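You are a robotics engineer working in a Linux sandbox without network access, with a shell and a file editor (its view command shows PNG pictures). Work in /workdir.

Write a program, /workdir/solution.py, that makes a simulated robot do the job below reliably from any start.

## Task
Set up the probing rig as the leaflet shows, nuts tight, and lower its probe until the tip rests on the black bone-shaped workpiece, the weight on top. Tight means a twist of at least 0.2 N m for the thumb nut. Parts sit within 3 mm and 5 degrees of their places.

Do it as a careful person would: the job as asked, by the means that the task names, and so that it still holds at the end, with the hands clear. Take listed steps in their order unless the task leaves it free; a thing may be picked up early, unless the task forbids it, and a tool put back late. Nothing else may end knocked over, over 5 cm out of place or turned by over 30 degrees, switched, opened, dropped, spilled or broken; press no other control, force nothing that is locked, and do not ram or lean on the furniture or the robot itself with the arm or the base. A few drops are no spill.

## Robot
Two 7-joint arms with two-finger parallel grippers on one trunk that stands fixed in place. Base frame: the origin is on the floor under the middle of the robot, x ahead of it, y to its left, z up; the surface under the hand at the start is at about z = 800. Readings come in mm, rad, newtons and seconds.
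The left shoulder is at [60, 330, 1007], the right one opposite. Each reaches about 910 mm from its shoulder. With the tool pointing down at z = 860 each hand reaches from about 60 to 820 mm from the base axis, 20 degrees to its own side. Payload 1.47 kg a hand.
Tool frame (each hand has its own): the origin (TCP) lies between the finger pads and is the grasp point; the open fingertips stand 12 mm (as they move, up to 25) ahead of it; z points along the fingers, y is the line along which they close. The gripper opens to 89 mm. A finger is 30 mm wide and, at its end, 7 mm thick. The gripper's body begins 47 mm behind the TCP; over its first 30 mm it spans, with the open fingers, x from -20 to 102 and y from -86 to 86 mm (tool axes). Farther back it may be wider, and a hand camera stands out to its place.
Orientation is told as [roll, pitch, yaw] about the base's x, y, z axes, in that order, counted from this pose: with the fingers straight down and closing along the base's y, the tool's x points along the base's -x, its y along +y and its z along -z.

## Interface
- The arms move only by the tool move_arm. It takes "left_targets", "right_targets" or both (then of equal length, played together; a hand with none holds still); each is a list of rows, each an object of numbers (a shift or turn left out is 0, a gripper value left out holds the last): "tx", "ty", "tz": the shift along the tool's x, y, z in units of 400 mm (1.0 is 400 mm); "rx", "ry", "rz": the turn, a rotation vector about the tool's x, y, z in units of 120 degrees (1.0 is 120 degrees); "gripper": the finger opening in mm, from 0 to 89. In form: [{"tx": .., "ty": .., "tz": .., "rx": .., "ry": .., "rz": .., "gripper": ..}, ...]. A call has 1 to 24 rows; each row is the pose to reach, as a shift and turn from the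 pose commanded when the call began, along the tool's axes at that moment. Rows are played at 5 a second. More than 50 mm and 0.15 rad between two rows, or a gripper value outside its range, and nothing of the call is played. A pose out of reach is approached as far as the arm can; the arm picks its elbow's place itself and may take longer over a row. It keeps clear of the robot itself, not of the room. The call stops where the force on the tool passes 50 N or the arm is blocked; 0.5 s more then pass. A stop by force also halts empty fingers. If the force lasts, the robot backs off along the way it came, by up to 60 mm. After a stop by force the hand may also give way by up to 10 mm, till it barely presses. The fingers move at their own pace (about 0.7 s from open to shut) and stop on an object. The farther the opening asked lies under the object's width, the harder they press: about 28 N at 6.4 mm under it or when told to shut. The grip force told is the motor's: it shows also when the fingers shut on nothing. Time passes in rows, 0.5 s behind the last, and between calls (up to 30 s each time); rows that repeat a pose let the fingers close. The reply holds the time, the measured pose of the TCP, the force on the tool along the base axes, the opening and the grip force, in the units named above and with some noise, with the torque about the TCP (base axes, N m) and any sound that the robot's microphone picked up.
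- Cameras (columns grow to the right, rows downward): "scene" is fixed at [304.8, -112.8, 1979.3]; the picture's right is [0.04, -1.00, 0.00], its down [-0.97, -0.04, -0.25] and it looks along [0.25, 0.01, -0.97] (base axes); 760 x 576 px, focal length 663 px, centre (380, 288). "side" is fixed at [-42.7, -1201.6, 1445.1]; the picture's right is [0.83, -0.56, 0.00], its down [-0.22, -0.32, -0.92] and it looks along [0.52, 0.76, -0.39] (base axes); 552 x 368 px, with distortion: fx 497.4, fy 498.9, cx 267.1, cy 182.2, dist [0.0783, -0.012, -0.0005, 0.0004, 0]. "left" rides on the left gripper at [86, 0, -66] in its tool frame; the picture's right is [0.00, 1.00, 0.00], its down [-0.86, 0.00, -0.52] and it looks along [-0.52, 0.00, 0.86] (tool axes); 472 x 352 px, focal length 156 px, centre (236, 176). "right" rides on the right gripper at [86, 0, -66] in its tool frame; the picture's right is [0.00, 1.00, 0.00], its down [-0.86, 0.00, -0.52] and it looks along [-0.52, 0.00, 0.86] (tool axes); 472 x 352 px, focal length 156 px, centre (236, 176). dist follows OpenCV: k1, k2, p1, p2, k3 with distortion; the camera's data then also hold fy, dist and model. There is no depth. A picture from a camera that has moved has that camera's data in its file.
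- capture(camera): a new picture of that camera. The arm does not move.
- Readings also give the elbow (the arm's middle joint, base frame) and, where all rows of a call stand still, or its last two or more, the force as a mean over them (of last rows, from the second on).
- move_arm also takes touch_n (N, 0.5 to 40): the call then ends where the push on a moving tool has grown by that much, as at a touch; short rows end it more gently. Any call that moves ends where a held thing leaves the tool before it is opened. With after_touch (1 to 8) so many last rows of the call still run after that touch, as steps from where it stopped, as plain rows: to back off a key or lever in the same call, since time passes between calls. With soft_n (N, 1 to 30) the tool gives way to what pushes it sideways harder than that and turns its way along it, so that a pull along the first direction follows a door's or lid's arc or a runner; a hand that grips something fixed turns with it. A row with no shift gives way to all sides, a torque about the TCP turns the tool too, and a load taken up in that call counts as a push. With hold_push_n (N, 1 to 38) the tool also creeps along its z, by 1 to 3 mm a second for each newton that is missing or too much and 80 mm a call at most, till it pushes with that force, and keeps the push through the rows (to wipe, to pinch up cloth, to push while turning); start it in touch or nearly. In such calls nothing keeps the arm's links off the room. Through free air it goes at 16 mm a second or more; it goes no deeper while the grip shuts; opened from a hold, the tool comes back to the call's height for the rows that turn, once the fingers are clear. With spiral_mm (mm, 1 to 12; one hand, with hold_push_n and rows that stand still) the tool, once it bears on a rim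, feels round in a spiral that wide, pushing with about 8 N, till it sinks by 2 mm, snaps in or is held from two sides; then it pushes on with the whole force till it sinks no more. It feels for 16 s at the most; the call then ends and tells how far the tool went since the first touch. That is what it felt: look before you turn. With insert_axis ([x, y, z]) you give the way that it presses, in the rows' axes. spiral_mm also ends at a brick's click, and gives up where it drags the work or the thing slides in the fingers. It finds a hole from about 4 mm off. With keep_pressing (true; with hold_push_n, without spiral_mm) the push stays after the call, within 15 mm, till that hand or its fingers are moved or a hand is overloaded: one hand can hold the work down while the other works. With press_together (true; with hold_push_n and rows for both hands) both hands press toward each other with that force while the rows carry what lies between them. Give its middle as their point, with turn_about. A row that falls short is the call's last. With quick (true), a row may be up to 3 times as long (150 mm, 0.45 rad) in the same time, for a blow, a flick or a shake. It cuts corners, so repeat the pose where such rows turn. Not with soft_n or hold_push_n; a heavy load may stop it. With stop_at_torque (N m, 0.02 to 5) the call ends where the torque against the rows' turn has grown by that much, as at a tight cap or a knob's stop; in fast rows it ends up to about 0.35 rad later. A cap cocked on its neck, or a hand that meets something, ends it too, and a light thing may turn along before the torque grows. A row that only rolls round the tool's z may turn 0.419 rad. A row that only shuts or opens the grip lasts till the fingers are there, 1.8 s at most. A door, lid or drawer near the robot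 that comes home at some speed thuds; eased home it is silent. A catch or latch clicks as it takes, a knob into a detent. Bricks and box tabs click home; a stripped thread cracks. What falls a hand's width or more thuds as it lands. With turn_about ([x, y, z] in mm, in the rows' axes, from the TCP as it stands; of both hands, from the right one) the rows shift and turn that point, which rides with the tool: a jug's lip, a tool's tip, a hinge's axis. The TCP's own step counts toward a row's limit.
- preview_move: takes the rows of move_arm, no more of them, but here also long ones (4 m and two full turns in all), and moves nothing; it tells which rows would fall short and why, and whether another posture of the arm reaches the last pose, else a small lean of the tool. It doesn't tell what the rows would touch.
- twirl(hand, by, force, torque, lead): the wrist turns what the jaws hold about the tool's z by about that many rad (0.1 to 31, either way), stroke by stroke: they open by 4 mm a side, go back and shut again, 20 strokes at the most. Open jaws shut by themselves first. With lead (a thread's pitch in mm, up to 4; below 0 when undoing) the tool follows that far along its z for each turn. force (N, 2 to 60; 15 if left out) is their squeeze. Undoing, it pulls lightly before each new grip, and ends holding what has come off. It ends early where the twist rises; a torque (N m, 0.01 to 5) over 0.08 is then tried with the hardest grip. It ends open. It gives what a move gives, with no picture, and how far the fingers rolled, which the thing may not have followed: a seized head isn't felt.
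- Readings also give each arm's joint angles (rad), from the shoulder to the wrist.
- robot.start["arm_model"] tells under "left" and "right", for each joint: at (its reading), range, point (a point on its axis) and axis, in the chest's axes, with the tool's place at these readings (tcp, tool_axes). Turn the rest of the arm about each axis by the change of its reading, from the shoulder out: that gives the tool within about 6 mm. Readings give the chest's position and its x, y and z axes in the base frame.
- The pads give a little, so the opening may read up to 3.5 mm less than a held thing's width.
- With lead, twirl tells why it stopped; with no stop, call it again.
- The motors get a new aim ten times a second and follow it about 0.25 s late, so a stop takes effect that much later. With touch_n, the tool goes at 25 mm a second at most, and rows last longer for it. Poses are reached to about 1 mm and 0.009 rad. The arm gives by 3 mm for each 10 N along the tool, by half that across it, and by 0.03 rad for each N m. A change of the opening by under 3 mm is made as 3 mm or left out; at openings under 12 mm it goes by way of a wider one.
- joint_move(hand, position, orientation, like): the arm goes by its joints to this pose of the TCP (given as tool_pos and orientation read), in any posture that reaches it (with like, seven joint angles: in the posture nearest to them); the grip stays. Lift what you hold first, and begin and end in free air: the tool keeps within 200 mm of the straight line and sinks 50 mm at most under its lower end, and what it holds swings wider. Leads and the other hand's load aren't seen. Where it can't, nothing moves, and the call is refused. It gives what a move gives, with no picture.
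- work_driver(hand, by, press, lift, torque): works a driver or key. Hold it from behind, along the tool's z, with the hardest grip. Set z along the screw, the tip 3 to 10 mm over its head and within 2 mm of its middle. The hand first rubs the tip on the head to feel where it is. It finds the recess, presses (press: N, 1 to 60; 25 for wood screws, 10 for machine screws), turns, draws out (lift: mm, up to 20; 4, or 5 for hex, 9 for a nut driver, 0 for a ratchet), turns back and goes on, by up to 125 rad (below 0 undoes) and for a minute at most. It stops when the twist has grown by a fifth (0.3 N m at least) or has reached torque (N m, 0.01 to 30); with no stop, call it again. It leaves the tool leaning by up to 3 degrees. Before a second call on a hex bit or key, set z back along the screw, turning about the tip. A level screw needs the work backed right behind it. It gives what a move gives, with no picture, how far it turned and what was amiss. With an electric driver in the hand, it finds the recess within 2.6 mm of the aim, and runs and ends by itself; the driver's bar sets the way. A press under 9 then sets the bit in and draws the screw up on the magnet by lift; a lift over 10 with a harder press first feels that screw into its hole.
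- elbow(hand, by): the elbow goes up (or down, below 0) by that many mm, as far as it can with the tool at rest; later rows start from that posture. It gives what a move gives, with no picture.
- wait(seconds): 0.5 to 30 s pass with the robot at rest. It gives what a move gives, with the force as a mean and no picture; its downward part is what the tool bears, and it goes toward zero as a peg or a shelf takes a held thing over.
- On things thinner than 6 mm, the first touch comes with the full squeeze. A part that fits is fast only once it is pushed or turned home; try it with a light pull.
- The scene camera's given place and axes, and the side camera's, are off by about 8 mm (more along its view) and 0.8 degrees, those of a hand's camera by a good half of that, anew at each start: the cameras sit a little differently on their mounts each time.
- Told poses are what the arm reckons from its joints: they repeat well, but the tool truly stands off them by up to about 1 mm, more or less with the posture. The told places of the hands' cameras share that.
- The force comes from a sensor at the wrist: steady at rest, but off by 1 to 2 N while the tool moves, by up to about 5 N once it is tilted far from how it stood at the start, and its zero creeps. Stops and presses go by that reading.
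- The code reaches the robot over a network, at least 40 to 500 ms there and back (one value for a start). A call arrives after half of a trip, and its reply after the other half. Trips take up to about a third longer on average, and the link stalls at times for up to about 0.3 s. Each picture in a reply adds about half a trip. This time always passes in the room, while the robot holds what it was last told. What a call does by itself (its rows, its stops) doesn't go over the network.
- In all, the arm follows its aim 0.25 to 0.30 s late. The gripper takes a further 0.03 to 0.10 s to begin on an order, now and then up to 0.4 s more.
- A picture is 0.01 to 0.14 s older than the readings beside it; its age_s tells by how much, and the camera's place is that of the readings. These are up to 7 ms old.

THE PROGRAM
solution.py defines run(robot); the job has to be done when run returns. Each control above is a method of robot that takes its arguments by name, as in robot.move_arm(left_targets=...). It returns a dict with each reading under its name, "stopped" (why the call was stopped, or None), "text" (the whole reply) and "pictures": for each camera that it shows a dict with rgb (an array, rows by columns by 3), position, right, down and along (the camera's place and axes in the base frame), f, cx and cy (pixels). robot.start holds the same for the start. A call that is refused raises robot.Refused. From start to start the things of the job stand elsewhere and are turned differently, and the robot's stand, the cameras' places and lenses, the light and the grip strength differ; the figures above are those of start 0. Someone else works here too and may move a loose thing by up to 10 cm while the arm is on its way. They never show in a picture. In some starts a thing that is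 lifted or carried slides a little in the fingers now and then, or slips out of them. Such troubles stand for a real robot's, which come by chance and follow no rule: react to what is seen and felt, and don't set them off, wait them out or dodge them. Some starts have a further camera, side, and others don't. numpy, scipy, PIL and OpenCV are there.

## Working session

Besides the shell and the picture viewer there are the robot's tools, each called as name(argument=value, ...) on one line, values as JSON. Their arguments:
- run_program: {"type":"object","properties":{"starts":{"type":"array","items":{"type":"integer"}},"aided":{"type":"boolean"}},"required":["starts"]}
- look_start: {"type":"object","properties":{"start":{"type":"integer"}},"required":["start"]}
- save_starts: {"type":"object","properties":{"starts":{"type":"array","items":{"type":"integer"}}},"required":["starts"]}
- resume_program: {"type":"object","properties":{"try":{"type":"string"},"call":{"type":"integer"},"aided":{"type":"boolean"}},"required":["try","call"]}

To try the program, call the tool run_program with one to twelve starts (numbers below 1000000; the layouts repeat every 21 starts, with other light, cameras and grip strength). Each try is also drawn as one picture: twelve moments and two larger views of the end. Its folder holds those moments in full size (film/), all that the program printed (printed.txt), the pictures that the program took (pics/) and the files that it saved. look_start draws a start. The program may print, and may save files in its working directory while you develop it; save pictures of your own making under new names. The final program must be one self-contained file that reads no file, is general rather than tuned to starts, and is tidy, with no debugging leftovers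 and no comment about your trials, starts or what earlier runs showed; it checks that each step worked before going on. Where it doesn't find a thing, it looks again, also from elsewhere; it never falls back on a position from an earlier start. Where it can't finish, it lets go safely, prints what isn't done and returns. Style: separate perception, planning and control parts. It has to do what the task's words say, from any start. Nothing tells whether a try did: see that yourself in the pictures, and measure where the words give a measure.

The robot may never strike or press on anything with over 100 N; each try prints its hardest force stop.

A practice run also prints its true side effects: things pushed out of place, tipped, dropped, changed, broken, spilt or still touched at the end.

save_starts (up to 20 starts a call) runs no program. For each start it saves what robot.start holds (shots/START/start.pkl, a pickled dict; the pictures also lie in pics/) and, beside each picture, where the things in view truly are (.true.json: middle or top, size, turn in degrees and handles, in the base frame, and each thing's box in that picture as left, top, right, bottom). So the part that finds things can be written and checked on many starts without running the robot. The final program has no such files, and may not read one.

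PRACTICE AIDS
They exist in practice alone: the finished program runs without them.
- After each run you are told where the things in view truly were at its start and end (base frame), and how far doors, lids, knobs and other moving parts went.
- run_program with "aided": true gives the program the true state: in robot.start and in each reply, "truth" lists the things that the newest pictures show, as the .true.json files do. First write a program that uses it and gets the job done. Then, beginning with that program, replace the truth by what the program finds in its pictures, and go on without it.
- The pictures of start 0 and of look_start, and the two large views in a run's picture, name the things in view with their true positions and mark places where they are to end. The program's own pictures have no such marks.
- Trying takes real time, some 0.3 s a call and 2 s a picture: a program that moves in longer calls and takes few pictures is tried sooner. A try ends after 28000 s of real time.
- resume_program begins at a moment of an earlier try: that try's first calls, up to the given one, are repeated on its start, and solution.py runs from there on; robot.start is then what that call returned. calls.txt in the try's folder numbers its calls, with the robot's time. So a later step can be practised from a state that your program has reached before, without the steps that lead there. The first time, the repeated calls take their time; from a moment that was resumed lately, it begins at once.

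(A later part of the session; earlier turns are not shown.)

run_program(starts=[200,201,202,203,204,205,206,207,208,209,210])

```text
start 200: the program ran to its end; ended at 1617 s after 937 calls; force stops 0; side effects: none; picture: runs/043_start200/film.png
truly, at the start (base frame, mm): probing base middle [459.0, 12.0, 858.0], turned -21.0 degrees; locating dowel middle [459.0, 465.0, 821.0], turned 67.0 degrees; locating dowel middle [540.0, 382.0, 827.0], turned 20.0 degrees; locating dowel middle [444.0, 214.0, 821.0], turned 156.0 degrees; locating dowel middle [463.0, 334.0, 827.0], turned -56.0 degrees; locating dowel middle [663.0, 187.0, 827.0], turned 138.0 degrees; bone-shaped workpiece middle [606.0, 378.0, 819.0], turned 86.0 degrees; bowed workpiece middle [587.0, 197.0, 819.0], turned -172.0 degrees; round workpiece middle [569.0, 275.0, 819.0], turned 176.0 degrees; datum ball middle [637.0, 280.0, 834.0], turned -65.0 degrees; bridge column middle [586.0, -254.0, 842.0], turned -84.0 degrees; bridge column middle [654.0, -437.0, 836.0], turned 94.0 degrees; probe bridge middle [641.0, -270.0, 822.0], turned -88.0 degrees; guide bush middle [524.0, -318.0, 818.0], turned 104.0 degrees; plunger probe middle [419.0, -299.0, 821.0], turned 12.0 degrees; probe weight middle [477.0, -215.0, 813.0], turned -148.0 degrees
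truly, at the end (base frame, mm): probing base middle [459.0, 12.0, 858.0], turned -21.0 degrees; locating dowel middle [511.0, 34.0, 827.0], turned -112.0 degrees; locating dowel middle [473.0, -42.0, 827.0], turned -25.0 degrees; locating dowel middle [436.0, 63.0, 827.0], turned 140.0 degrees; locating dowel middle [354.0, -4.0, 827.0], turned -101.0 degrees; locating dowel middle [411.0, -26.0, 827.0], turned 153.0 degrees; bone-shaped workpiece middle [469.0, 50.0, 831.0], turned -21.0 degrees; bowed workpiece middle [385.0, -8.0, 831.0], turned -20.0 degrees; round workpiece middle [473.0, -42.0, 831.0], turned 132.0 degrees; datum ball middle [534.0, -66.0, 835.0], turned -109.0 degrees; bridge column middle [567.0, 13.0, 854.0], turned -69.0 degrees; bridge column middle [380.0, 85.0, 854.0], turned -176.0 degrees; probe bridge middle [473.0, 49.0, 896.0], turned 159.0 degrees; guide bush middle [474.0, 50.0, 904.0], turned 81.0 degrees; plunger probe middle [475.0, 50.0, 917.0], turned 164.0 degrees; probe weight middle [476.0, 50.0, 981.0], turned -118.0 degrees
The rig is set up.

start 201: the program ran to its end; ended at 1699 s after 1002 calls; force stops 0; side effects: none; picture: runs/043_start201/film.png
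truly, at the start (base frame, mm): probing base middle [501.0, 11.0, 858.0], turned -169.0 degrees; locating dowel middle [566.0, 310.0, 827.0], turned 43.0 degrees; locating dowel middle [571.0, 401.0, 827.0], turned -156.0 degrees; locating dowel middle [560.0, 203.0, 827.0], turned 92.0 degrees; locating dowel middle [507.0, 361.0, 827.0], turned -17.0 degrees; locating dowel middle [481.0, 337.0, 827.0], turned -91.0 degrees; bone-shaped workpiece middle [643.0, 426.0, 819.0], turned -59.0 degrees; bowed workpiece middle [628.0, 235.0, 819.0], turned -90.0 degrees; round workpiece middle [442.0, 201.0, 817.0], turned -177.0 degrees; datum ball middle [512.0, 425.0, 834.0], turned -64.0 degrees; bridge column middle [535.0, -191.0, 842.0], turned 176.0 degrees; bridge column middle [580.0, -170.0, 842.0], turned -94.0 degrees; probe bridge middle [634.0, -285.0, 822.0], turned -87.0 degrees; guide bush middle [490.0, -309.0, 818.0], turned -87.0 degrees; plunger probe middle [589.0, -553.0, 821.0], turned -80.0 degrees; probe weight middle [518.0, -367.0, 813.0], turned -132.0 degrees
truly, at the end (base frame, mm): probing base middle [501.0, 11.0, 858.0], turned -169.0 degrees; locating dowel middle [522.0, 68.0, 827.0], turned 21.0 degrees; locating dowel middle [548.0, -21.0, 827.0], turned 77.0 degrees; locating dowel middle [469.0, -36.0, 827.0], turned 139.0 degrees; locating dowel middle [461.0, 48.0, 827.0], turned -45.0 degrees; locating dowel middle [581.0, 79.0, 827.0], turned -136.0 degrees; bone-shaped workpiece middle [512.0, -28.0, 831.0], turned -170.0 degrees; bowed workpiece middle [553.0, 66.0, 831.0], turned -168.0 degrees; round workpiece middle [461.0, 48.0, 831.0], turned -179.0 degrees; datum ball middle [395.0, 35.0, 835.0], turned -123.0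 degrees; bridge column middle [606.0, -9.0, 854.0], turned -169.0 degrees; bridge column middle [411.0, -48.0, 854.0], turned -64.0 degrees; probe bridge middle [509.0, -29.0, 896.0], turned -169.0 degrees; guide bush middle [509.0, -29.0, 904.0], turned -177.0 degrees; plunger probe middle [508.0, -30.0, 917.0], turned -10.0 degrees; probe weight middle [508.0, -31.0, 981.0], turned -76.0 degrees
Trying again: the weight slipped
The rig is set up.

start 202: the program ran to its end; ended at 1580 s after 1022 calls; force stops 0; side effects: none; picture: runs/043_start202/film.png
truly, at the start (base frame, mm): probing base middle [577.0, 23.0, 858.0], turned 2.0 degrees; locating dowel middle [542.0, 321.0, 821.0], turned 10.0 degrees; locating dowel middle [585.0, 232.0, 827.0], turned -105.0 degrees; locating dowel middle [542.0, 167.0, 821.0], turned 97.0 degrees; locating dowel middle [618.0, 252.0, 827.0], turned 44.0 degrees; locating dowel middle [776.0, 364.0, 821.0], turned -89.0 degrees; bone-shaped workpiece middle [730.0, 379.0, 819.0], turned -90.0 degrees; bowed workpiece middle [728.0, 235.0, 819.0], turned -90.0 degrees; round workpiece middle [660.0, 417.0, 819.0], turned -128.0 degrees; datum ball middle [659.0, 308.0, 834.0], turned 98.0 degrees; bridge column middle [634.0, -165.0, 842.0], turned 105.0 degrees; bridge column middle [687.0, -267.0, 842.0], turned -21.0 degrees; probe bridge middle [735.0, -285.0, 822.0], turned -90.0 degrees; guide bush middle [619.0, -335.0, 818.0], turned 149.0 degrees; plunger probe middle [659.0, -216.0, 879.0], turned -90.0 degrees; probe weight middle [548.0, -367.0, 812.0], turned -162.0 degrees
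truly, at the end (base frame, mm): probing base middle [577.0, 23.0, 858.0], turned 2.0 degrees; locating dowel middle [616.0, 64.0, 827.0], turned -140.0 degrees; locating dowel middle [547.0, -31.0, 827.0], turned -134.0 degrees; locating dowel middle [536.0, 61.0, 827.0], turned 82.0 degrees; locating dowel middle [611.0, -22.0, 827.0], turned 31.0 degrees; locating dowel middle [488.0, -33.0, 827.0], turned -133.0 degrees; bone-shaped workpiece middle [572.0, 62.0, 831.0], turned 2.0 degrees; bowed workpiece middle [518.0, -24.0, 831.0], turned 2.0 degrees; round workpiece middle [612.0, -22.0, 831.0], turned -172.0 degrees; datum ball middle [677.0, -19.0, 835.0], turned 55.0 degrees; bridge column middle [676.0, 67.0, 854.0], turned 106.0 degrees; bridge column middle [476.0, 59.0, 854.0], turned 70.0 degrees; probe bridge middle [576.0, 62.0, 896.0], turned -178.0 degrees; guide bush middle [576.0, 62.0, 904.0], turned 14.0 degrees; plunger probe middle [577.0, 62.0, 917.0], turned -120.0 degrees; probe weight middle [579.0, 61.0, 981.0], turned -121.0 degrees
The rig is set up.

start 203: the program ran to its end; ended at 2237 s after 1361 calls; force stops 0; side effects: none; picture: runs/043_start203/film.png
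truly, at the start (base frame, mm): probing base middle [660.0, 65.0, 858.0], turned -90.0 degrees; locating dowel middle [596.0, 396.0, 827.0], turned 93.0 degrees; locating dowel middle [664.0, 512.0, 821.0], turned -95.0 degrees; locating dowel middle [721.0, 516.0, 821.0], turned 118.0 degrees; locating dowel middle [670.0, 206.0, 815.0], turned -174.0 degrees; locating dowel middle [562.0, 511.0, 821.0], turned 158.0 degrees; bone-shaped workpiece middle [730.0, 429.0, 819.0], turned -90.0 degrees; bowed workpiece middle [728.0, 285.0, 819.0], turned -90.0 degrees; round workpiece middle [642.0, 463.0, 819.0], turned -142.0 degrees; datum ball middle [581.0, 197.0, 819.0], turned 82.0 degrees; bridge column middle [675.0, -96.0, 842.0], turned -23.0 degrees; bridge column middle [511.0, -141.0, 811.0], turned 91.0 degrees; probe bridge middle [735.0, -235.0, 822.0], turned -90.0 degrees; guide bush middle [556.0, -275.0, 818.0], turned 164.0 degrees; plunger probe middle [665.0, -276.0, 827.0], turned 40.0 degrees; probe weight middle [655.0, -362.0, 813.0], turned -108.0 degrees
truly, at the end (base frame, mm): probing base middle [646.0, 57.0, 858.0], turned -97.0 degrees; locating dowel middle [599.0, 95.0, 827.0], turned 57.0 degrees; locating dowel middle [681.0, 12.0, 827.0], turned -11.0 degrees; locating dowel middle [607.0, 155.0, 827.0], turned 5.0 degrees; locating dowel middle [598.0, 31.0, 827.0], turned -46.0 degrees; locating dowel middle [691.0, 92.0, 827.0], turned 76.0 degrees; bone-shaped workpiece middle [687.0, 55.0, 831.0], turned -97.0 degrees; bowed workpiece middle [611.0, 124.0, 831.0], turned -97.0 degrees; round workpiece middle [598.0, 32.0, 831.0], turned -179.0 degrees; datum ball middle [589.0, -34.0, 835.0], turned 28.0 degrees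; bridge column middle [699.0, 151.0, 854.0], turned -83.0 degrees; bridge column middle [673.0, -47.0, 854.0], turned -49.0 degrees; probe bridge middle [686.0, 52.0, 896.0], turned -98.0 degrees; guide bush middle [686.0, 53.0, 903.0], turned 126.0 degrees; plunger probe middle [685.0, 53.0, 917.0], turned 130.0 degrees; probe weight middle [685.0, 53.0, 981.0], turned -165.0 degrees
The rig is set up.

start 204: the program ran to its end; ended at 1720 s after 1056 calls; force stops 0; side effects: none; picture: runs/043_start204/film.png
truly, at the start (base frame, mm): probing base middle [570.0, 17.0, 858.0], turned -169.0 degrees; locating dowel middle [590.0, 393.0, 827.0], turned -118.0 degrees; locating dowel middle [594.0, 342.0, 827.0], turned 52.0 degrees; locating dowel middle [669.0, 180.0, 827.0], turned 4.0 degrees; locating dowel middle [575.0, 432.0, 827.0], turned 144.0 degrees; locating dowel middle [636.0, 333.0, 827.0], turned 116.0 degrees; bone-shaped workpiece middle [759.0, 441.0, 819.0], turned -28.0 degrees; bowed workpiece middle [728.0, 235.0, 819.0], turned -90.0 degrees; round workpiece middle [642.0, 270.0, 819.0], turned -97.0 degrees; datum ball middle [642.0, 383.0, 834.0], turned 54.0 degrees; bridge column middle [634.0, -265.0, 842.0], turned -129.0 degrees; bridge column middle [689.0, -260.0, 842.0], turned -93.0 degrees; probe bridge middle [735.0, -285.0, 822.0], turned -90.0 degrees; guide bush middle [533.0, -322.0, 813.0], turned -92.0 degrees; plunger probe middle [654.0, -199.0, 827.0], turned 138.0 degrees; probe weight middle [558.0, -230.0, 813.0], turned 161.0 degrees
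truly, at the end (base frame, mm): probing base middle [560.0, 5.0, 858.0], turned -175.0 degrees; locating dowel middle [525.0, 47.0, 827.0], turned -153.0 degrees; locating dowel middle [524.0, -38.0, 827.0], turned 31.0 degrees; locating dowel middle [648.0, 64.0, 827.0], turned -17.0 degrees; locating dowel middle [604.0, -31.0, 827.0], turned -15.0 degrees; locating dowel middle [588.0, 59.0, 827.0], turned 95.0 degrees; bone-shaped workpiece middle [568.0, -34.0, 831.0], turned -175.0 degrees; bowed workpiece middle [619.0, 54.0, 831.0], turned -175.0 degrees; round workpiece middle [526.0, 47.0, 831.0], turned -132.0 degrees; datum ball middle [459.0, 42.0, 835.0], turned 5.0 degrees; bridge column middle [664.0, -26.0, 854.0], turned -98.0 degrees; bridge column middle [464.0, -42.0, 854.0], turned -66.0 degrees; probe bridge middle [563.0, -35.0, 896.0], turned -175.0 degrees; guide bush middle [564.0, -34.0, 904.0], turned 71.0 degrees; plunger probe middle [564.0, -34.0, 917.0], turned 138.0 degrees; probe weight middle [564.0, -33.0, 981.0], turned 176.0 degrees
The rig is set up.

start 205: the program ran to its end; ended at 2027 s after 1179 calls; force stops 0; side effects: none; picture: runs/043_start205/film.png
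truly, at the start (base frame, mm): probing base middle [660.0, -35.0, 858.0], turned -90.0 degrees; locating dowel middle [661.0, 387.0, 827.0], turned -77.0 degrees; locating dowel middle [559.0, 244.0, 827.0], turned -136.0 degrees; locating dowel middle [760.0, 119.0, 821.0], turned -37.0 degrees; locating dowel middle [616.0, 387.0, 827.0], turned -125.0 degrees; locating dowel middle [644.0, 340.0, 827.0], turned 33.0 degrees; bone-shaped workpiece middle [756.0, 382.0, 819.0], turned -106.0 degrees; bowed workpiece middle [728.0, 185.0, 819.0], turned -90.0 degrees; round workpiece middle [641.0, 248.0, 819.0], turned 126.0 degrees; datum ball middle [570.0, 415.0, 828.0], turned 176.0 degrees; bridge column middle [541.0, -299.0, 836.0], turned -8.0 degrees; bridge column middle [557.0, -228.0, 842.0], turned 45.0 degrees; probe bridge middle [735.0, -335.0, 822.0], turned -90.0 degrees; guide bush middle [524.0, -380.0, 814.0], turned 90.0 degrees; plunger probe middle [667.0, -332.0, 827.0], turned 143.0 degrees; probe weight middle [590.0, -435.0, 813.0], turned -90.0 degrees
truly, at the end (base frame, mm): probing base middle [651.0, -30.0, 858.0], turned -85.0 degrees; locating dowel middle [597.0, -2.0, 827.0], turned -104.0 degrees; locating dowel middle [688.0, 13.0, 827.0], turned -131.0 degrees; locating dowel middle [592.0, 57.0, 827.0], turned -1.0 degrees; locating dowel middle [609.0, -66.0, 827.0], turned -135.0 degrees; locating dowel middle [694.0, -67.0, 827.0], turned -7.0 degrees; bone-shaped workpiece middle [691.0, -23.0, 831.0], turned -86.0 degrees; bowed workpiece middle [602.0, 28.0, 831.0], turned -85.0 degrees; round workpiece middle [610.0, -66.0, 831.0], turned 86.0 degrees; datum ball middle [614.0, -132.0, 835.0], turned 122.0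 degrees; bridge column middle [700.0, -126.0, 854.0], turned 8.0 degrees; bridge column middle [683.0, 73.0, 854.0], turned 61.0 degrees; probe bridge middle [691.0, -26.0, 896.0], turned -86.0 degrees; guide bush middle [691.0, -27.0, 904.0], turned 74.0 degrees; plunger probe middle [692.0, -27.0, 917.0], turned 15.0 degrees; probe weight middle [692.0, -28.0, 981.0], turned -43.0 degrees
Trying again: the dowel is not seen in its place
The rig is set up.

start 206: the program ran to its end; ended at 2367 s after 1418 calls; force stops 0; side effects: none; picture: runs/043_start206/film.png
truly, at the start (base frame, mm): probing base middle [571.0, 6.0, 858.0], turned -83.0 degrees; locating dowel middle [726.0, 303.0, 821.0], turned -91.0 degrees; locating dowel middle [564.0, 166.0, 821.0], turned 93.0 degrees; locating dowel middle [596.0, 304.0, 827.0], turned 99.0 degrees; locating dowel middle [665.0, 330.0, 827.0], turned 160.0 degrees; locating dowel middle [506.0, 200.0, 827.0], turned -35.0 degrees; bone-shaped workpiece middle [645.0, 465.0, 818.0], turned 24.0 degrees; bowed workpiece middle [668.0, 236.0, 819.0], turned -92.0 degrees; round workpiece middle [489.0, 278.0, 818.0], turned 58.0 degrees; datum ball middle [529.0, 460.0, 834.0], turned 99.0 degrees; bridge column middle [604.0, -359.0, 842.0], turned -18.0 degrees; bridge column middle [580.0, -160.0, 842.0], turned -167.0 degrees; probe bridge middle [685.0, -285.0, 822.0], turned -90.0 degrees; guide bush middle [494.0, -383.0, 813.0], turned 163.0 degrees; plunger probe middle [608.0, -297.0, 827.0], turned -35.0 degrees; probe weight middle [604.0, -435.0, 811.0], turned -118.0 degrees
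truly, at the end (base frame, mm): probing base middle [571.0, 6.0, 858.0], turned -83.0 degrees; locating dowel middle [606.0, 50.0, 827.0], turned -151.0 degrees; locating dowel middle [531.0, -31.0, 827.0], turned 48.0 degrees; locating dowel middle [616.0, -29.0, 827.0], turned 173.0 degrees; locating dowel middle [509.0, 91.0, 827.0], turned 131.0 degrees; locating dowel middle [516.0, 31.0, 827.0], turned -45.0 degrees; bone-shaped workpiece middle [610.0, 14.0, 831.0], turned -83.0 degrees; bowed workpiece middle [520.0, 61.0, 831.0], turned -84.0 degrees; round workpiece middle [531.0, -32.0, 831.0], turned -7.0 degrees; datum ball middle [539.0, -97.0, 835.0], turned 0.0 degrees; bridge column middle [599.0, 111.0, 854.0], turned 29.0 degrees; bridge column middle [623.0, -88.0, 854.0], turned 176.0 degrees; probe bridge middle [611.0, 11.0, 896.0], turned -83.0 degrees; guide bush middle [611.0, 11.0, 904.0], turned -176.0 degrees; plunger probe middle [610.0, 10.0, 917.0], turned -55.0 degrees; probe weight middle [611.0, 10.0, 981.0], turned -22.0 degrees
Trying again: the datum ball is not seen in its place
Trying again: the datum ball slipped
Trying again: the column slipped
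Trying again: the probe slipped
The rig is set up.

start 207: the program ran to its end; ended at 1950 s after 1040 calls; force stops 0; side effects: none; picture: runs/043_start207/film.png
truly, at the start (base frame, mm): probing base middle [535.0, -26.0, 858.0], turned -92.0 degrees; locating dowel middle [604.0, 419.0, 821.0], turned 164.0 degrees; locating dowel middle [470.0, 240.0, 827.0], turned 129.0 degrees; locating dowel middle [464.0, 364.0, 827.0], turned 104.0 degrees; locating dowel middle [493.0, 346.0, 827.0], turned 176.0 degrees; locating dowel middle [553.0, 253.0, 827.0], turned 27.0 degrees; bone-shaped workpiece middle [630.0, 329.0, 819.0], turned -90.0 degrees; bowed workpiece middle [628.0, 185.0, 819.0], turned -90.0 degrees; round workpiece middle [541.0, 325.0, 819.0], turned 25.0 degrees; datum ball middle [547.0, 390.0, 834.0], turned 61.0 degrees; bridge column middle [586.0, -379.0, 842.0], turned -106.0 degrees; bridge column middle [497.0, -295.0, 842.0], turned 145.0 degrees; probe bridge middle [631.0, -333.0, 822.0], turned -92.0 degrees; guide bush middle [623.0, -165.0, 814.0], turned -174.0 degrees; plunger probe middle [491.0, -222.0, 827.0], turned -146.0 degrees; probe weight middle [525.0, -478.0, 812.0], turned 132.0 degrees
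truly, at the end (base frame, mm): probing base middle [535.0, -26.0, 858.0], turned -92.0 degrees; locating dowel middle [484.0, 8.0, 827.0], turned 120.0 degrees; locating dowel middle [489.0, -56.0, 827.0], turned 129.0 degrees; locating dowel middle [577.0, 13.0, 827.0], turned 44.0 degrees; locating dowel middle [573.0, -67.0, 827.0], turned -124.0 degrees; locating dowel middle [487.0, 68.0, 827.0], turned 13.0 degrees; bone-shaped workpiece middle [575.0, -24.0, 831.0], turned -92.0 degrees; bowed workpiece middle [493.0, 38.0, 831.0], turned -94.0 degrees; round workpiece middle [489.0, -56.0, 831.0], turned 55.0 degrees; datum ball middle [486.0, -122.0, 835.0], turned 16.0 degrees; bridge column middle [571.0, -128.0, 854.0], turned -91.0 degrees; bridge column middle [579.0, 73.0, 854.0], turned -170.0 degrees; probe bridge middle [575.0, -26.0, 896.0], turned -92.0 degrees; guide bush middle [574.0, -27.0, 904.0], turned 76.0 degrees; plunger probe middle [574.0, -27.0, 917.0], turned 81.0 degrees; probe weight middle [574.0, -29.0, 981.0], turned -166.0 degrees
The rig is set up.

start 208: the program ran to its end; ended at 1803 s after 1064 calls; force stops 0; side effects: none; picture: runs/043_start208/film.png
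truly, at the start (base frame, mm): probing base middle [512.0, 68.0, 858.0], turned 100.0 degrees; locating dowel middle [641.0, 406.0, 827.0], turned -173.0 degrees; locating dowel middle [540.0, 384.0, 827.0], turned 47.0 degrees; locating dowel middle [512.0, 393.0, 827.0], turned -19.0 degrees; locating dowel middle [634.0, 378.0, 827.0], turned 95.0 degrees; locating dowel middle [697.0, 413.0, 827.0], turned -149.0 degrees; bone-shaped workpiece middle [655.0, 511.0, 818.0], turned 153.0 degrees; bowed workpiece middle [696.0, 305.0, 819.0], turned 109.0 degrees; round workpiece middle [599.0, 307.0, 819.0], turned 95.0 degrees; datum ball middle [526.0, 517.0, 828.0], turned -59.0 degrees; bridge column middle [656.0, -248.0, 842.0], turned -178.0 degrees; bridge column middle [603.0, -178.0, 842.0], turned 101.0 degrees; probe bridge middle [699.0, -258.0, 822.0], turned -89.0 degrees; guide bush middle [527.0, -196.0, 818.0], turned -6.0 degrees; plunger probe middle [584.0, -295.0, 827.0], turned -174.0 degrees; probe weight middle [580.0, -368.0, 813.0], turned 118.0 degrees
truly, at the end (base frame, mm): probing base middle [512.0, 68.0, 858.0], turned 100.0 degrees; locating dowel middle [569.0, 45.0, 827.0], turned 157.0 degrees; locating dowel middle [466.0, 101.0, 827.0], turned 1.0 degrees; locating dowel middle [551.0, 107.0, 827.0], turned 65.0 degrees; locating dowel middle [479.0, 22.0, 827.0], turned 136.0 degrees; locating dowel middle [579.0, -14.0, 827.0], turned -178.0 degrees; bone-shaped workpiece middle [474.0, 58.0, 831.0], turned 100.0 degrees; bowed workpiece middle [566.0, 14.0, 831.0], turned 100.0 degrees; round workpiece middle [552.0, 106.0, 831.0], turned 65.0 degrees; datum ball middle [540.0, 172.0, 835.0], turned -105.0 degrees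; bridge column middle [489.0, -37.0, 854.0], turned -164.0 degrees; bridge column middle [456.0, 160.0, 854.0], turned 130.0 degrees; probe bridge middle [472.0, 62.0, 896.0], turned -80.0 degrees; guide bush middle [473.0, 62.0, 904.0], turned 172.0 degrees; plunger probe middle [474.0, 62.0, 917.0], turned 135.0 degrees; probe weight middle [475.0, 62.0, 981.0], turned 160.0 degrees
Trying again: the dowel slipped
Trying again: the probe is not where it was
The rig is set up.

start 209: the program ran to its end; ended at 4910 s after 2302 calls; force stops 1, the hardest at 50 N; side effects: none; picture: runs/043_start209/film.png
truly, at the start (base frame, mm): probing base middle [670.0, 26.0, 858.0], turned -87.0 degrees; locating dowel middle [541.0, 187.0, 821.0], turned 77.0 degrees; locating dowel middle [564.0, 325.0, 827.0], turned 156.0 degrees; locating dowel middle [632.0, 189.0, 827.0], turned -174.0 degrees; locating dowel middle [681.0, 308.0, 827.0], turned -156.0 degrees; locating dowel middle [617.0, 477.0, 806.0], turned -1.0 degrees; bone-shaped workpiece middle [730.0, 379.0, 819.0], turned -90.0 degrees; bowed workpiece middle [738.0, 224.0, 819.0], turned 103.0 degrees; round workpiece middle [657.0, 401.0, 819.0], turned 157.0 degrees; datum ball middle [549.0, 281.0, 828.0], turned -65.0 degrees; bridge column middle [698.0, -308.0, 842.0], turned 142.0 degrees; bridge column middle [611.0, -414.0, 842.0], turned 127.0 degrees; probe bridge middle [769.0, -373.0, 815.0], turned 88.0 degrees; guide bush middle [647.0, -277.0, 818.0], turned -69.0 degrees; plunger probe middle [659.0, -216.0, 879.0], turned -90.0 degrees; probe weight middle [545.0, -379.0, 811.0], turned -180.0 degrees
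truly, at the end (base frame, mm): probing base middle [657.0, 17.0, 858.0], turned -95.0 degrees; locating dowel middle [700.0, 54.0, 827.0], turned -51.0 degrees; locating dowel middle [693.0, -26.0, 827.0], turned 118.0 degrees; locating dowel middle [608.0, 54.0, 827.0], turned 149.0 degrees; locating dowel middle [612.0, 113.0, 827.0], turned 167.0 degrees; locating dowel middle [609.0, -11.0, 827.0], turned -175.0 degrees; bone-shaped workpiece middle [697.0, 18.0, 831.0], turned -95.0 degrees; bowed workpiece middle [618.0, 82.0, 831.0], turned -95.0 degrees; round workpiece middle [610.0, -10.0, 831.0], turned 91.0 degrees; datum ball middle [604.0, -76.0, 835.0], turned -101.0 degrees; bridge column middle [689.0, -86.0, 854.0], turned -158.0 degrees; bridge column middle [705.0, 114.0, 854.0], turned 172.0 degrees; probe bridge middle [775.0, 131.0, 806.0], turned 90.0 degrees; guide bush middle [647.0, -277.0, 819.0], turned -69.0 degrees; plunger probe middle [659.0, -216.0, 879.0], turned -90.0 degrees; probe weight middle [544.0, -379.0, 811.0], turned -180.0 degrees
Trying again: the arm was stopped on its way
Trying again: the bridge is not where it was
Trying again: the fingers did not get hold of the bridge
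Trying again: the fingers did not get hold of the bridge
Trying again: the fingers did not get hold of the bridge
Giving up: the bridge did not get to its place
Not done: placing a bridge, placing a thumb nut, placing a thumb nut, placing a guide bush, placing a probe, placing a weight

start 210: the program ran to its end; ended at 1268 s after 826 calls; force stops 0; side effects: none; picture: runs/043_start210/film.png
truly, at the start (base frame, mm): probing base middle [553.0, -60.0, 858.0], turned 178.0 degrees; locating dowel middle [633.0, 290.0, 827.0], turned 109.0 degrees; locating dowel middle [568.0, 432.0, 821.0], turned 144.0 degrees; locating dowel middle [640.0, 416.0, 821.0], turned 18.0 degrees; locating dowel middle [740.0, 285.0, 827.0], turned 156.0 degrees; locating dowel middle [646.0, 145.0, 827.0], turned 92.0 degrees; bone-shaped workpiece middle [770.0, 358.0, 819.0], turned -160.0 degrees; bowed workpiece middle [728.0, 185.0, 819.0], turned -90.0 degrees; round workpiece middle [658.0, 191.0, 819.0], turned 75.0 degrees; datum ball middle [587.0, 118.0, 828.0], turned 52.0 degrees; bridge column middle [677.0, -310.0, 842.0], turned -73.0 degrees; bridge column middle [691.0, -393.0, 842.0], turned -2.0 degrees; probe bridge middle [739.0, -326.0, 822.0], turned -88.0 degrees; guide bush middle [571.0, -255.0, 819.0], turned 51.0 degrees; plunger probe middle [670.0, -510.0, 821.0], turned -10.0 degrees; probe weight middle [545.0, -487.0, 807.0], turned 52.0 degrees
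truly, at the end (base frame, mm): probing base middle [553.0, -60.0, 858.0], turned 178.0 degrees; locating dowel middle [647.0, -11.0, 827.0], turned 80.0 degrees; locating dowel middle [592.0, -102.0, 827.0], turned -36.0 degrees; locating dowel middle [523.0, -14.0, 827.0], turned -27.0 degrees; locating dowel middle [512.0, -99.0, 827.0], turned 126.0 degrees; locating dowel middle [587.0, -9.0, 827.0], turned 152.0 degrees; bone-shaped workpiece middle [556.0, -100.0, 831.0], turned 177.0 degrees; bowed workpiece middle [617.0, -18.0, 831.0], turned 178.0 degrees; round workpiece middle [523.0, -14.0, 831.0], turned 59.0 degrees; datum ball middle [457.0, -12.0, 835.0], turned 65.0 degrees; bridge column middle [651.0, -103.0, 854.0], turned -59.0 degrees; bridge column middle [452.0, -97.0, 854.0], turned 26.0 degrees; probe bridge middle [552.0, -100.0, 896.0], turned -2.0 degrees; guide bush middle [553.0, -100.0, 903.0], turned 67.0 degrees; plunger probe middle [553.0, -99.0, 917.0], turned 14.0 degrees; probe weight middle [554.0, -98.0, 981.0], turned 66.0 degrees
The rig is set up.
```

View /workdir/runs/043_start209/film.png

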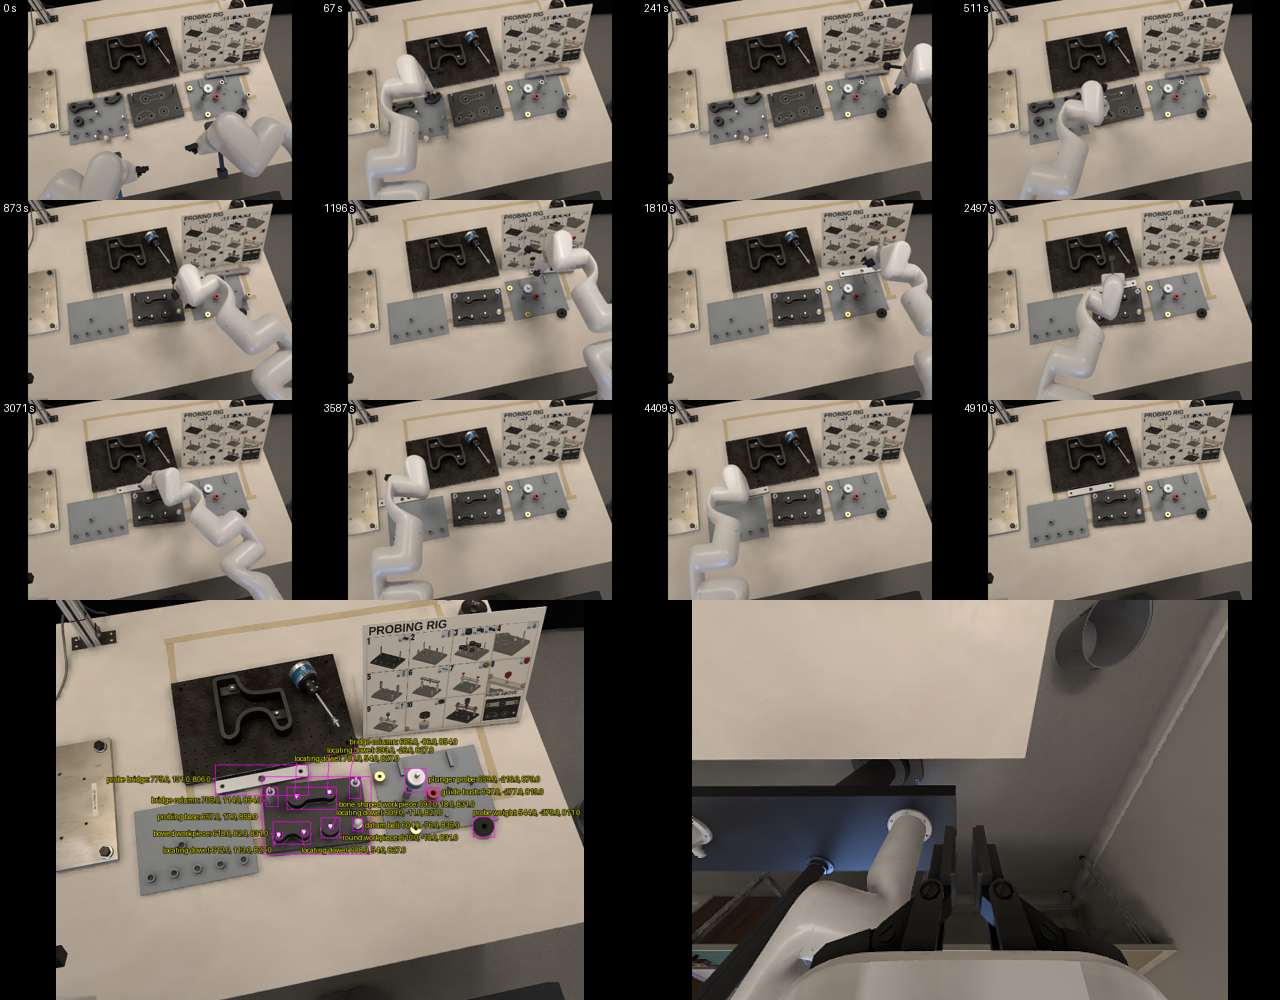

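```bash
cd /workdir; ls runs/043_start209; cat runs/043_start209/printed.txt; ls runs/043_start209/pics | wc -l; cat dev/fv.py; cat dev/g8.py; cat dev/h2.py; cat dev/g9.py
```

```text
calls.txt
film
film.png
pics
printed.txt
solution.py
Trying again: the arm was stopped on its way
Trying again: the bridge is not where it was
Trying again: the fingers did not get hold of the bridge
Trying again: the fingers did not get hold of the bridge
Trying again: the fingers did not get hold of the bridge
Giving up: the bridge did not get to its place
Not done: placing a bridge, placing a thumb nut, placing a thumb nut, placing a guide bush, placing a probe, placing a weight
940
"""Rebuilds views and a world from the pictures of a run of the final build."""
from dv import *
import json
class Run:
    def __init__(s,run):
        s.d=rd(run); s.P=sorted((int(os.path.basename(f).split('_')[0]),f.split('_')[-1][:-5]) for f in glob.glob(s.d+'/pics/*.json'))
        s.T={int(l.split()[0]):float(l.split()[1]) for l in open(s.d+'/calls.txt')}
        s.seat={}; s.mount=pose([86,0,-66],rotation_from_axes([[0,1,0],unit(np.array([-.857,0,-.515])),unit(np.array([-.515,0,.857]))]))
    def pic(s,n,cam):
        p=json.load(open(f'{s.d}/pics/{n:03d}_{cam}.json')); p['rgb']=cv2.imread(f'{s.d}/pics/{n:03d}_{cam}.png')[...,::-1].copy(); return p
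    def view(s,n,opening=88.8):
        cam=[c for k,c in s.P if k==n][0]; p=s.pic(n,cam); told=told_camera(p)
        v=View(p,told) if cam=='scene' else View(p,told,s.seat.get(cam,np.eye(4)),told@inverse(s.mount),opening)
        v.rgb=p['rgb']; v.n=n; return v
    def views(s,a,b,opening=88.8): return [s.view(n,opening) for n,c in s.P if a<=n<=b and c!='scene']
    def survey(s):
        job=Job.__new__(Job); job.sweeps=0; seq=[(n,c) for n,c in s.P if n>0]
        job.first_scene=s.view(seq.pop(0)[0]); job.world=World(job.first_scene)
        class H:
            def __init__(h,name): h.name=name
            def look_from(h,terrain,target,vantages):
                out=[]
                for _ in vantages:
                    if seq[0][1]==h.name:
                        v=s.view(seq[0][0]); v.correct(h.seat); px,dp=v.project(target)
                        if np.abs(px-v.centre-[0,-30]).max()<22: out.append(v); seq.pop(0)
                return out
        job.hands=[H('left'),H('right')]; job.take_turn=lambda h:h
        for side,h in enumerate(job.hands):
            job.survey_side(side,job.find_base(h)); s.seat[h.name]=h.seat
        job.world.unexplored=[]; job.first_things=job.world.snapshot(); s.next=seq[0]; s.job=job
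        return job.world
def found(w): return ' '.join(f'{p.shape.name[:4]} {p.centre.round(0)} t{np.degrees(tilt(p.pose)):.0f} {p.support:.2f};' for p in w.loose)
from fv import *
R=Run(sys.argv[1]); ims=[]
for n in map(int,sys.argv[2:]):
    c=[c for k,c in R.P if k==n][0]
    im=cv2.resize(cv2.imread(f'{R.d}/pics/{n:03d}_{c}.png'),(472,352)); cv2.putText(im,str(n),(5,20),0,.7,(0,255,0),2); ims.append(im)
sheet(ims,3,'a.png')
from fv import *
def prep(run):
    R=Run(run)
    if not os.path.exists(f'sv/{run}.pkl'):
        w=R.survey()
        pickle.dump((R.seat,R.next,dict(base=w.base,bench=w.bench,trays=list(w.trays),loose=[(p.shape.name,p.pose,p.support,p.examined) for p in w.loose],mounted={ALL.index(s):P for s,P in w.mounted.items()},unexplored=[])),open(f'sv/{run}.pkl','wb'))
    R.seat,nx,s=pickle.load(open(f'sv/{run}.pkl','rb')); return R,mkworld(s)
PR,WE=STEPS[15],STEPS[16]
def tell(w,st,f):
    real, planned = (apply(one, st.shape.anchor) - apply(w.base, GUIDE_CENTRE) for one in (f.pose, w.goal(st)))
    print(st.shape.name,'sup %.2f seen %d'%(f.support,f.seen),'tilt %.1f lean %.1f'%(np.degrees(tilt(f.pose)),np.degrees(np.arccos(unit(real)[2]))),real,'dr %.1f'%(np.linalg.norm(real)-np.linalg.norm(planned)),w.in_place(st,f.pose))
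if __name__=='__main__':
    R,w=prep('039_start199'); w.loose=[]
    for st in STEPS[:16]: w.mounted[st]=pose(st.place)
    V=R.views(1105,1114,70); w.follow_base(V); w.follow_swaying(V); print(w.base[:3,3],np.degrees(tilt(w.mounted[PR])))
    V=R.views(1137,1155,70); w.follow_base(V); f=w.find_on_place(WE,V); tell(w,WE,f); tell(w,PR,w.find_on_place(PR,V))
    sheet([zoom(v,[(WEIGHT,f.pose)],apply(f.pose,WEIGHT.anchor),60,400) for v in V],3,'a.png')
from fv import *
from w2 import true_base
END={178:((578,-23),180,[(670,28),(610,28),(618,-63),(538,-63),(547,22)],(547,22),(480,22),[(678,-63),(478,-62)],(576,-63)),
179:((459,12),-21,[(511,35),(411,-26),(436,63),(355,-4),(473,-42)],(473,-43),(534,-65),[(567,14),(380,85)],(473,48)),
180:((501,10),-169,[(580,79),(469,-37),(548,-21),(461,48),(522,67)],(461,48),(396,35),[(411,-48),(607,-9)],(506,-30)),
181:((577,23),2,[(616,64),(611,-22),(536,61),(548,-31),(488,-33)],(612,-22),(677,-19),[(676,66),(476,60)],(577,63)),
182:((646,57),-98,[(680,12),(607,155),(599,95),(597,31),(691,91)],(598,31),(589,-34),[(699,151),(673,-47)],(684,51)),
183:((562,5),-175,[(526,-39),(527,47),(606,-32),(590,59),(650,64)],(527,46),(461,42),[(665,-28),(466,-43)],(563,-37)),
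184:((652,-31),-86,[(610,-66),(689,12),(598,-3),(594,57),(695,-67)],(610,-66),(614,-132),[(700,-127),(685,73)],(689,-28)),
185:((571,6),-83,[(606,51),(531,-31),(516,31),(508,91),(616,-29)],(531,-32),(539,-97),[(599,111),(623,-88)],(610,13)),
186:((535,-26),-92,[(488,-56),(486,68),(576,13),(484,8),(573,-67)],(488,-56),(486,-122),[(579,73),(571,-127)],(572,-27)),
187:((512,68),100,[(551,107),(579,-14),(479,22),(466,101),(569,45)],(552,107),(540,172),[(489,-37),(456,161)],(473,60)),
188:((657,17),-95,[(699,54),(613,113),(608,54),(693,-26),(609,-11)],(610,-10),(604,-76),[(705,114),(688,-86)],(694,13))}
def truth(b,yaw,dw,rd_,ball,cols,wt):
    T=[dict(name='probing base',centre=b),dict(name='round workpiece',centre=rd_),dict(name='datum ball',centre=ball)]+[dict(name='locating dowel',centre=c) for c in dw]+[dict(name='bridge column',centre=c) for c in cols]
    return true_base(T,pose([*b,818],about('z',np.radians(yaw)))),np.array([*wt,981.])
def cases():
    for k,e in END.items():
        run=f'038_start{k}'; R=Run(run); R.seat,nx,s=pickle.load(open(f'sv/{run}.pkl','rb')); w=mkworld(s); B,W=truth(*e)
        w.loose=[]; w.base=B.copy()
        for st in STEPS: w.mounted[st]=pose(st.place)
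        V=[R.view(n,84.) for n,c in R.P[-3:]]
        yield k,w,V,B,W
if __name__=='__main__':
    out=[]
    for k,w,V,B,W in cases():
        w.follow_base(V); w.follow_base(V); w.follow_swaying(V)
        t=(W-apply(B,[0,40,0.]))[:2]; e=w.offset(STEPS[16])[:2]; out.append(e-t)
        print(k,'true',t.round(1),np.linalg.norm(t).round(1),'est',e.round(1),np.linalg.norm(e).round(1),'err',(e-t).round(1),'az',[int(np.degrees(np.arctan2(*(W-v.eye)[1::-1]))) for v in V],'d',[int(np.linalg.norm(W-v.eye)) for v in V],'h',[int((v.eye-W)[2]) for v in V])
    print(np.mean(out,0),np.std(out,0))
```

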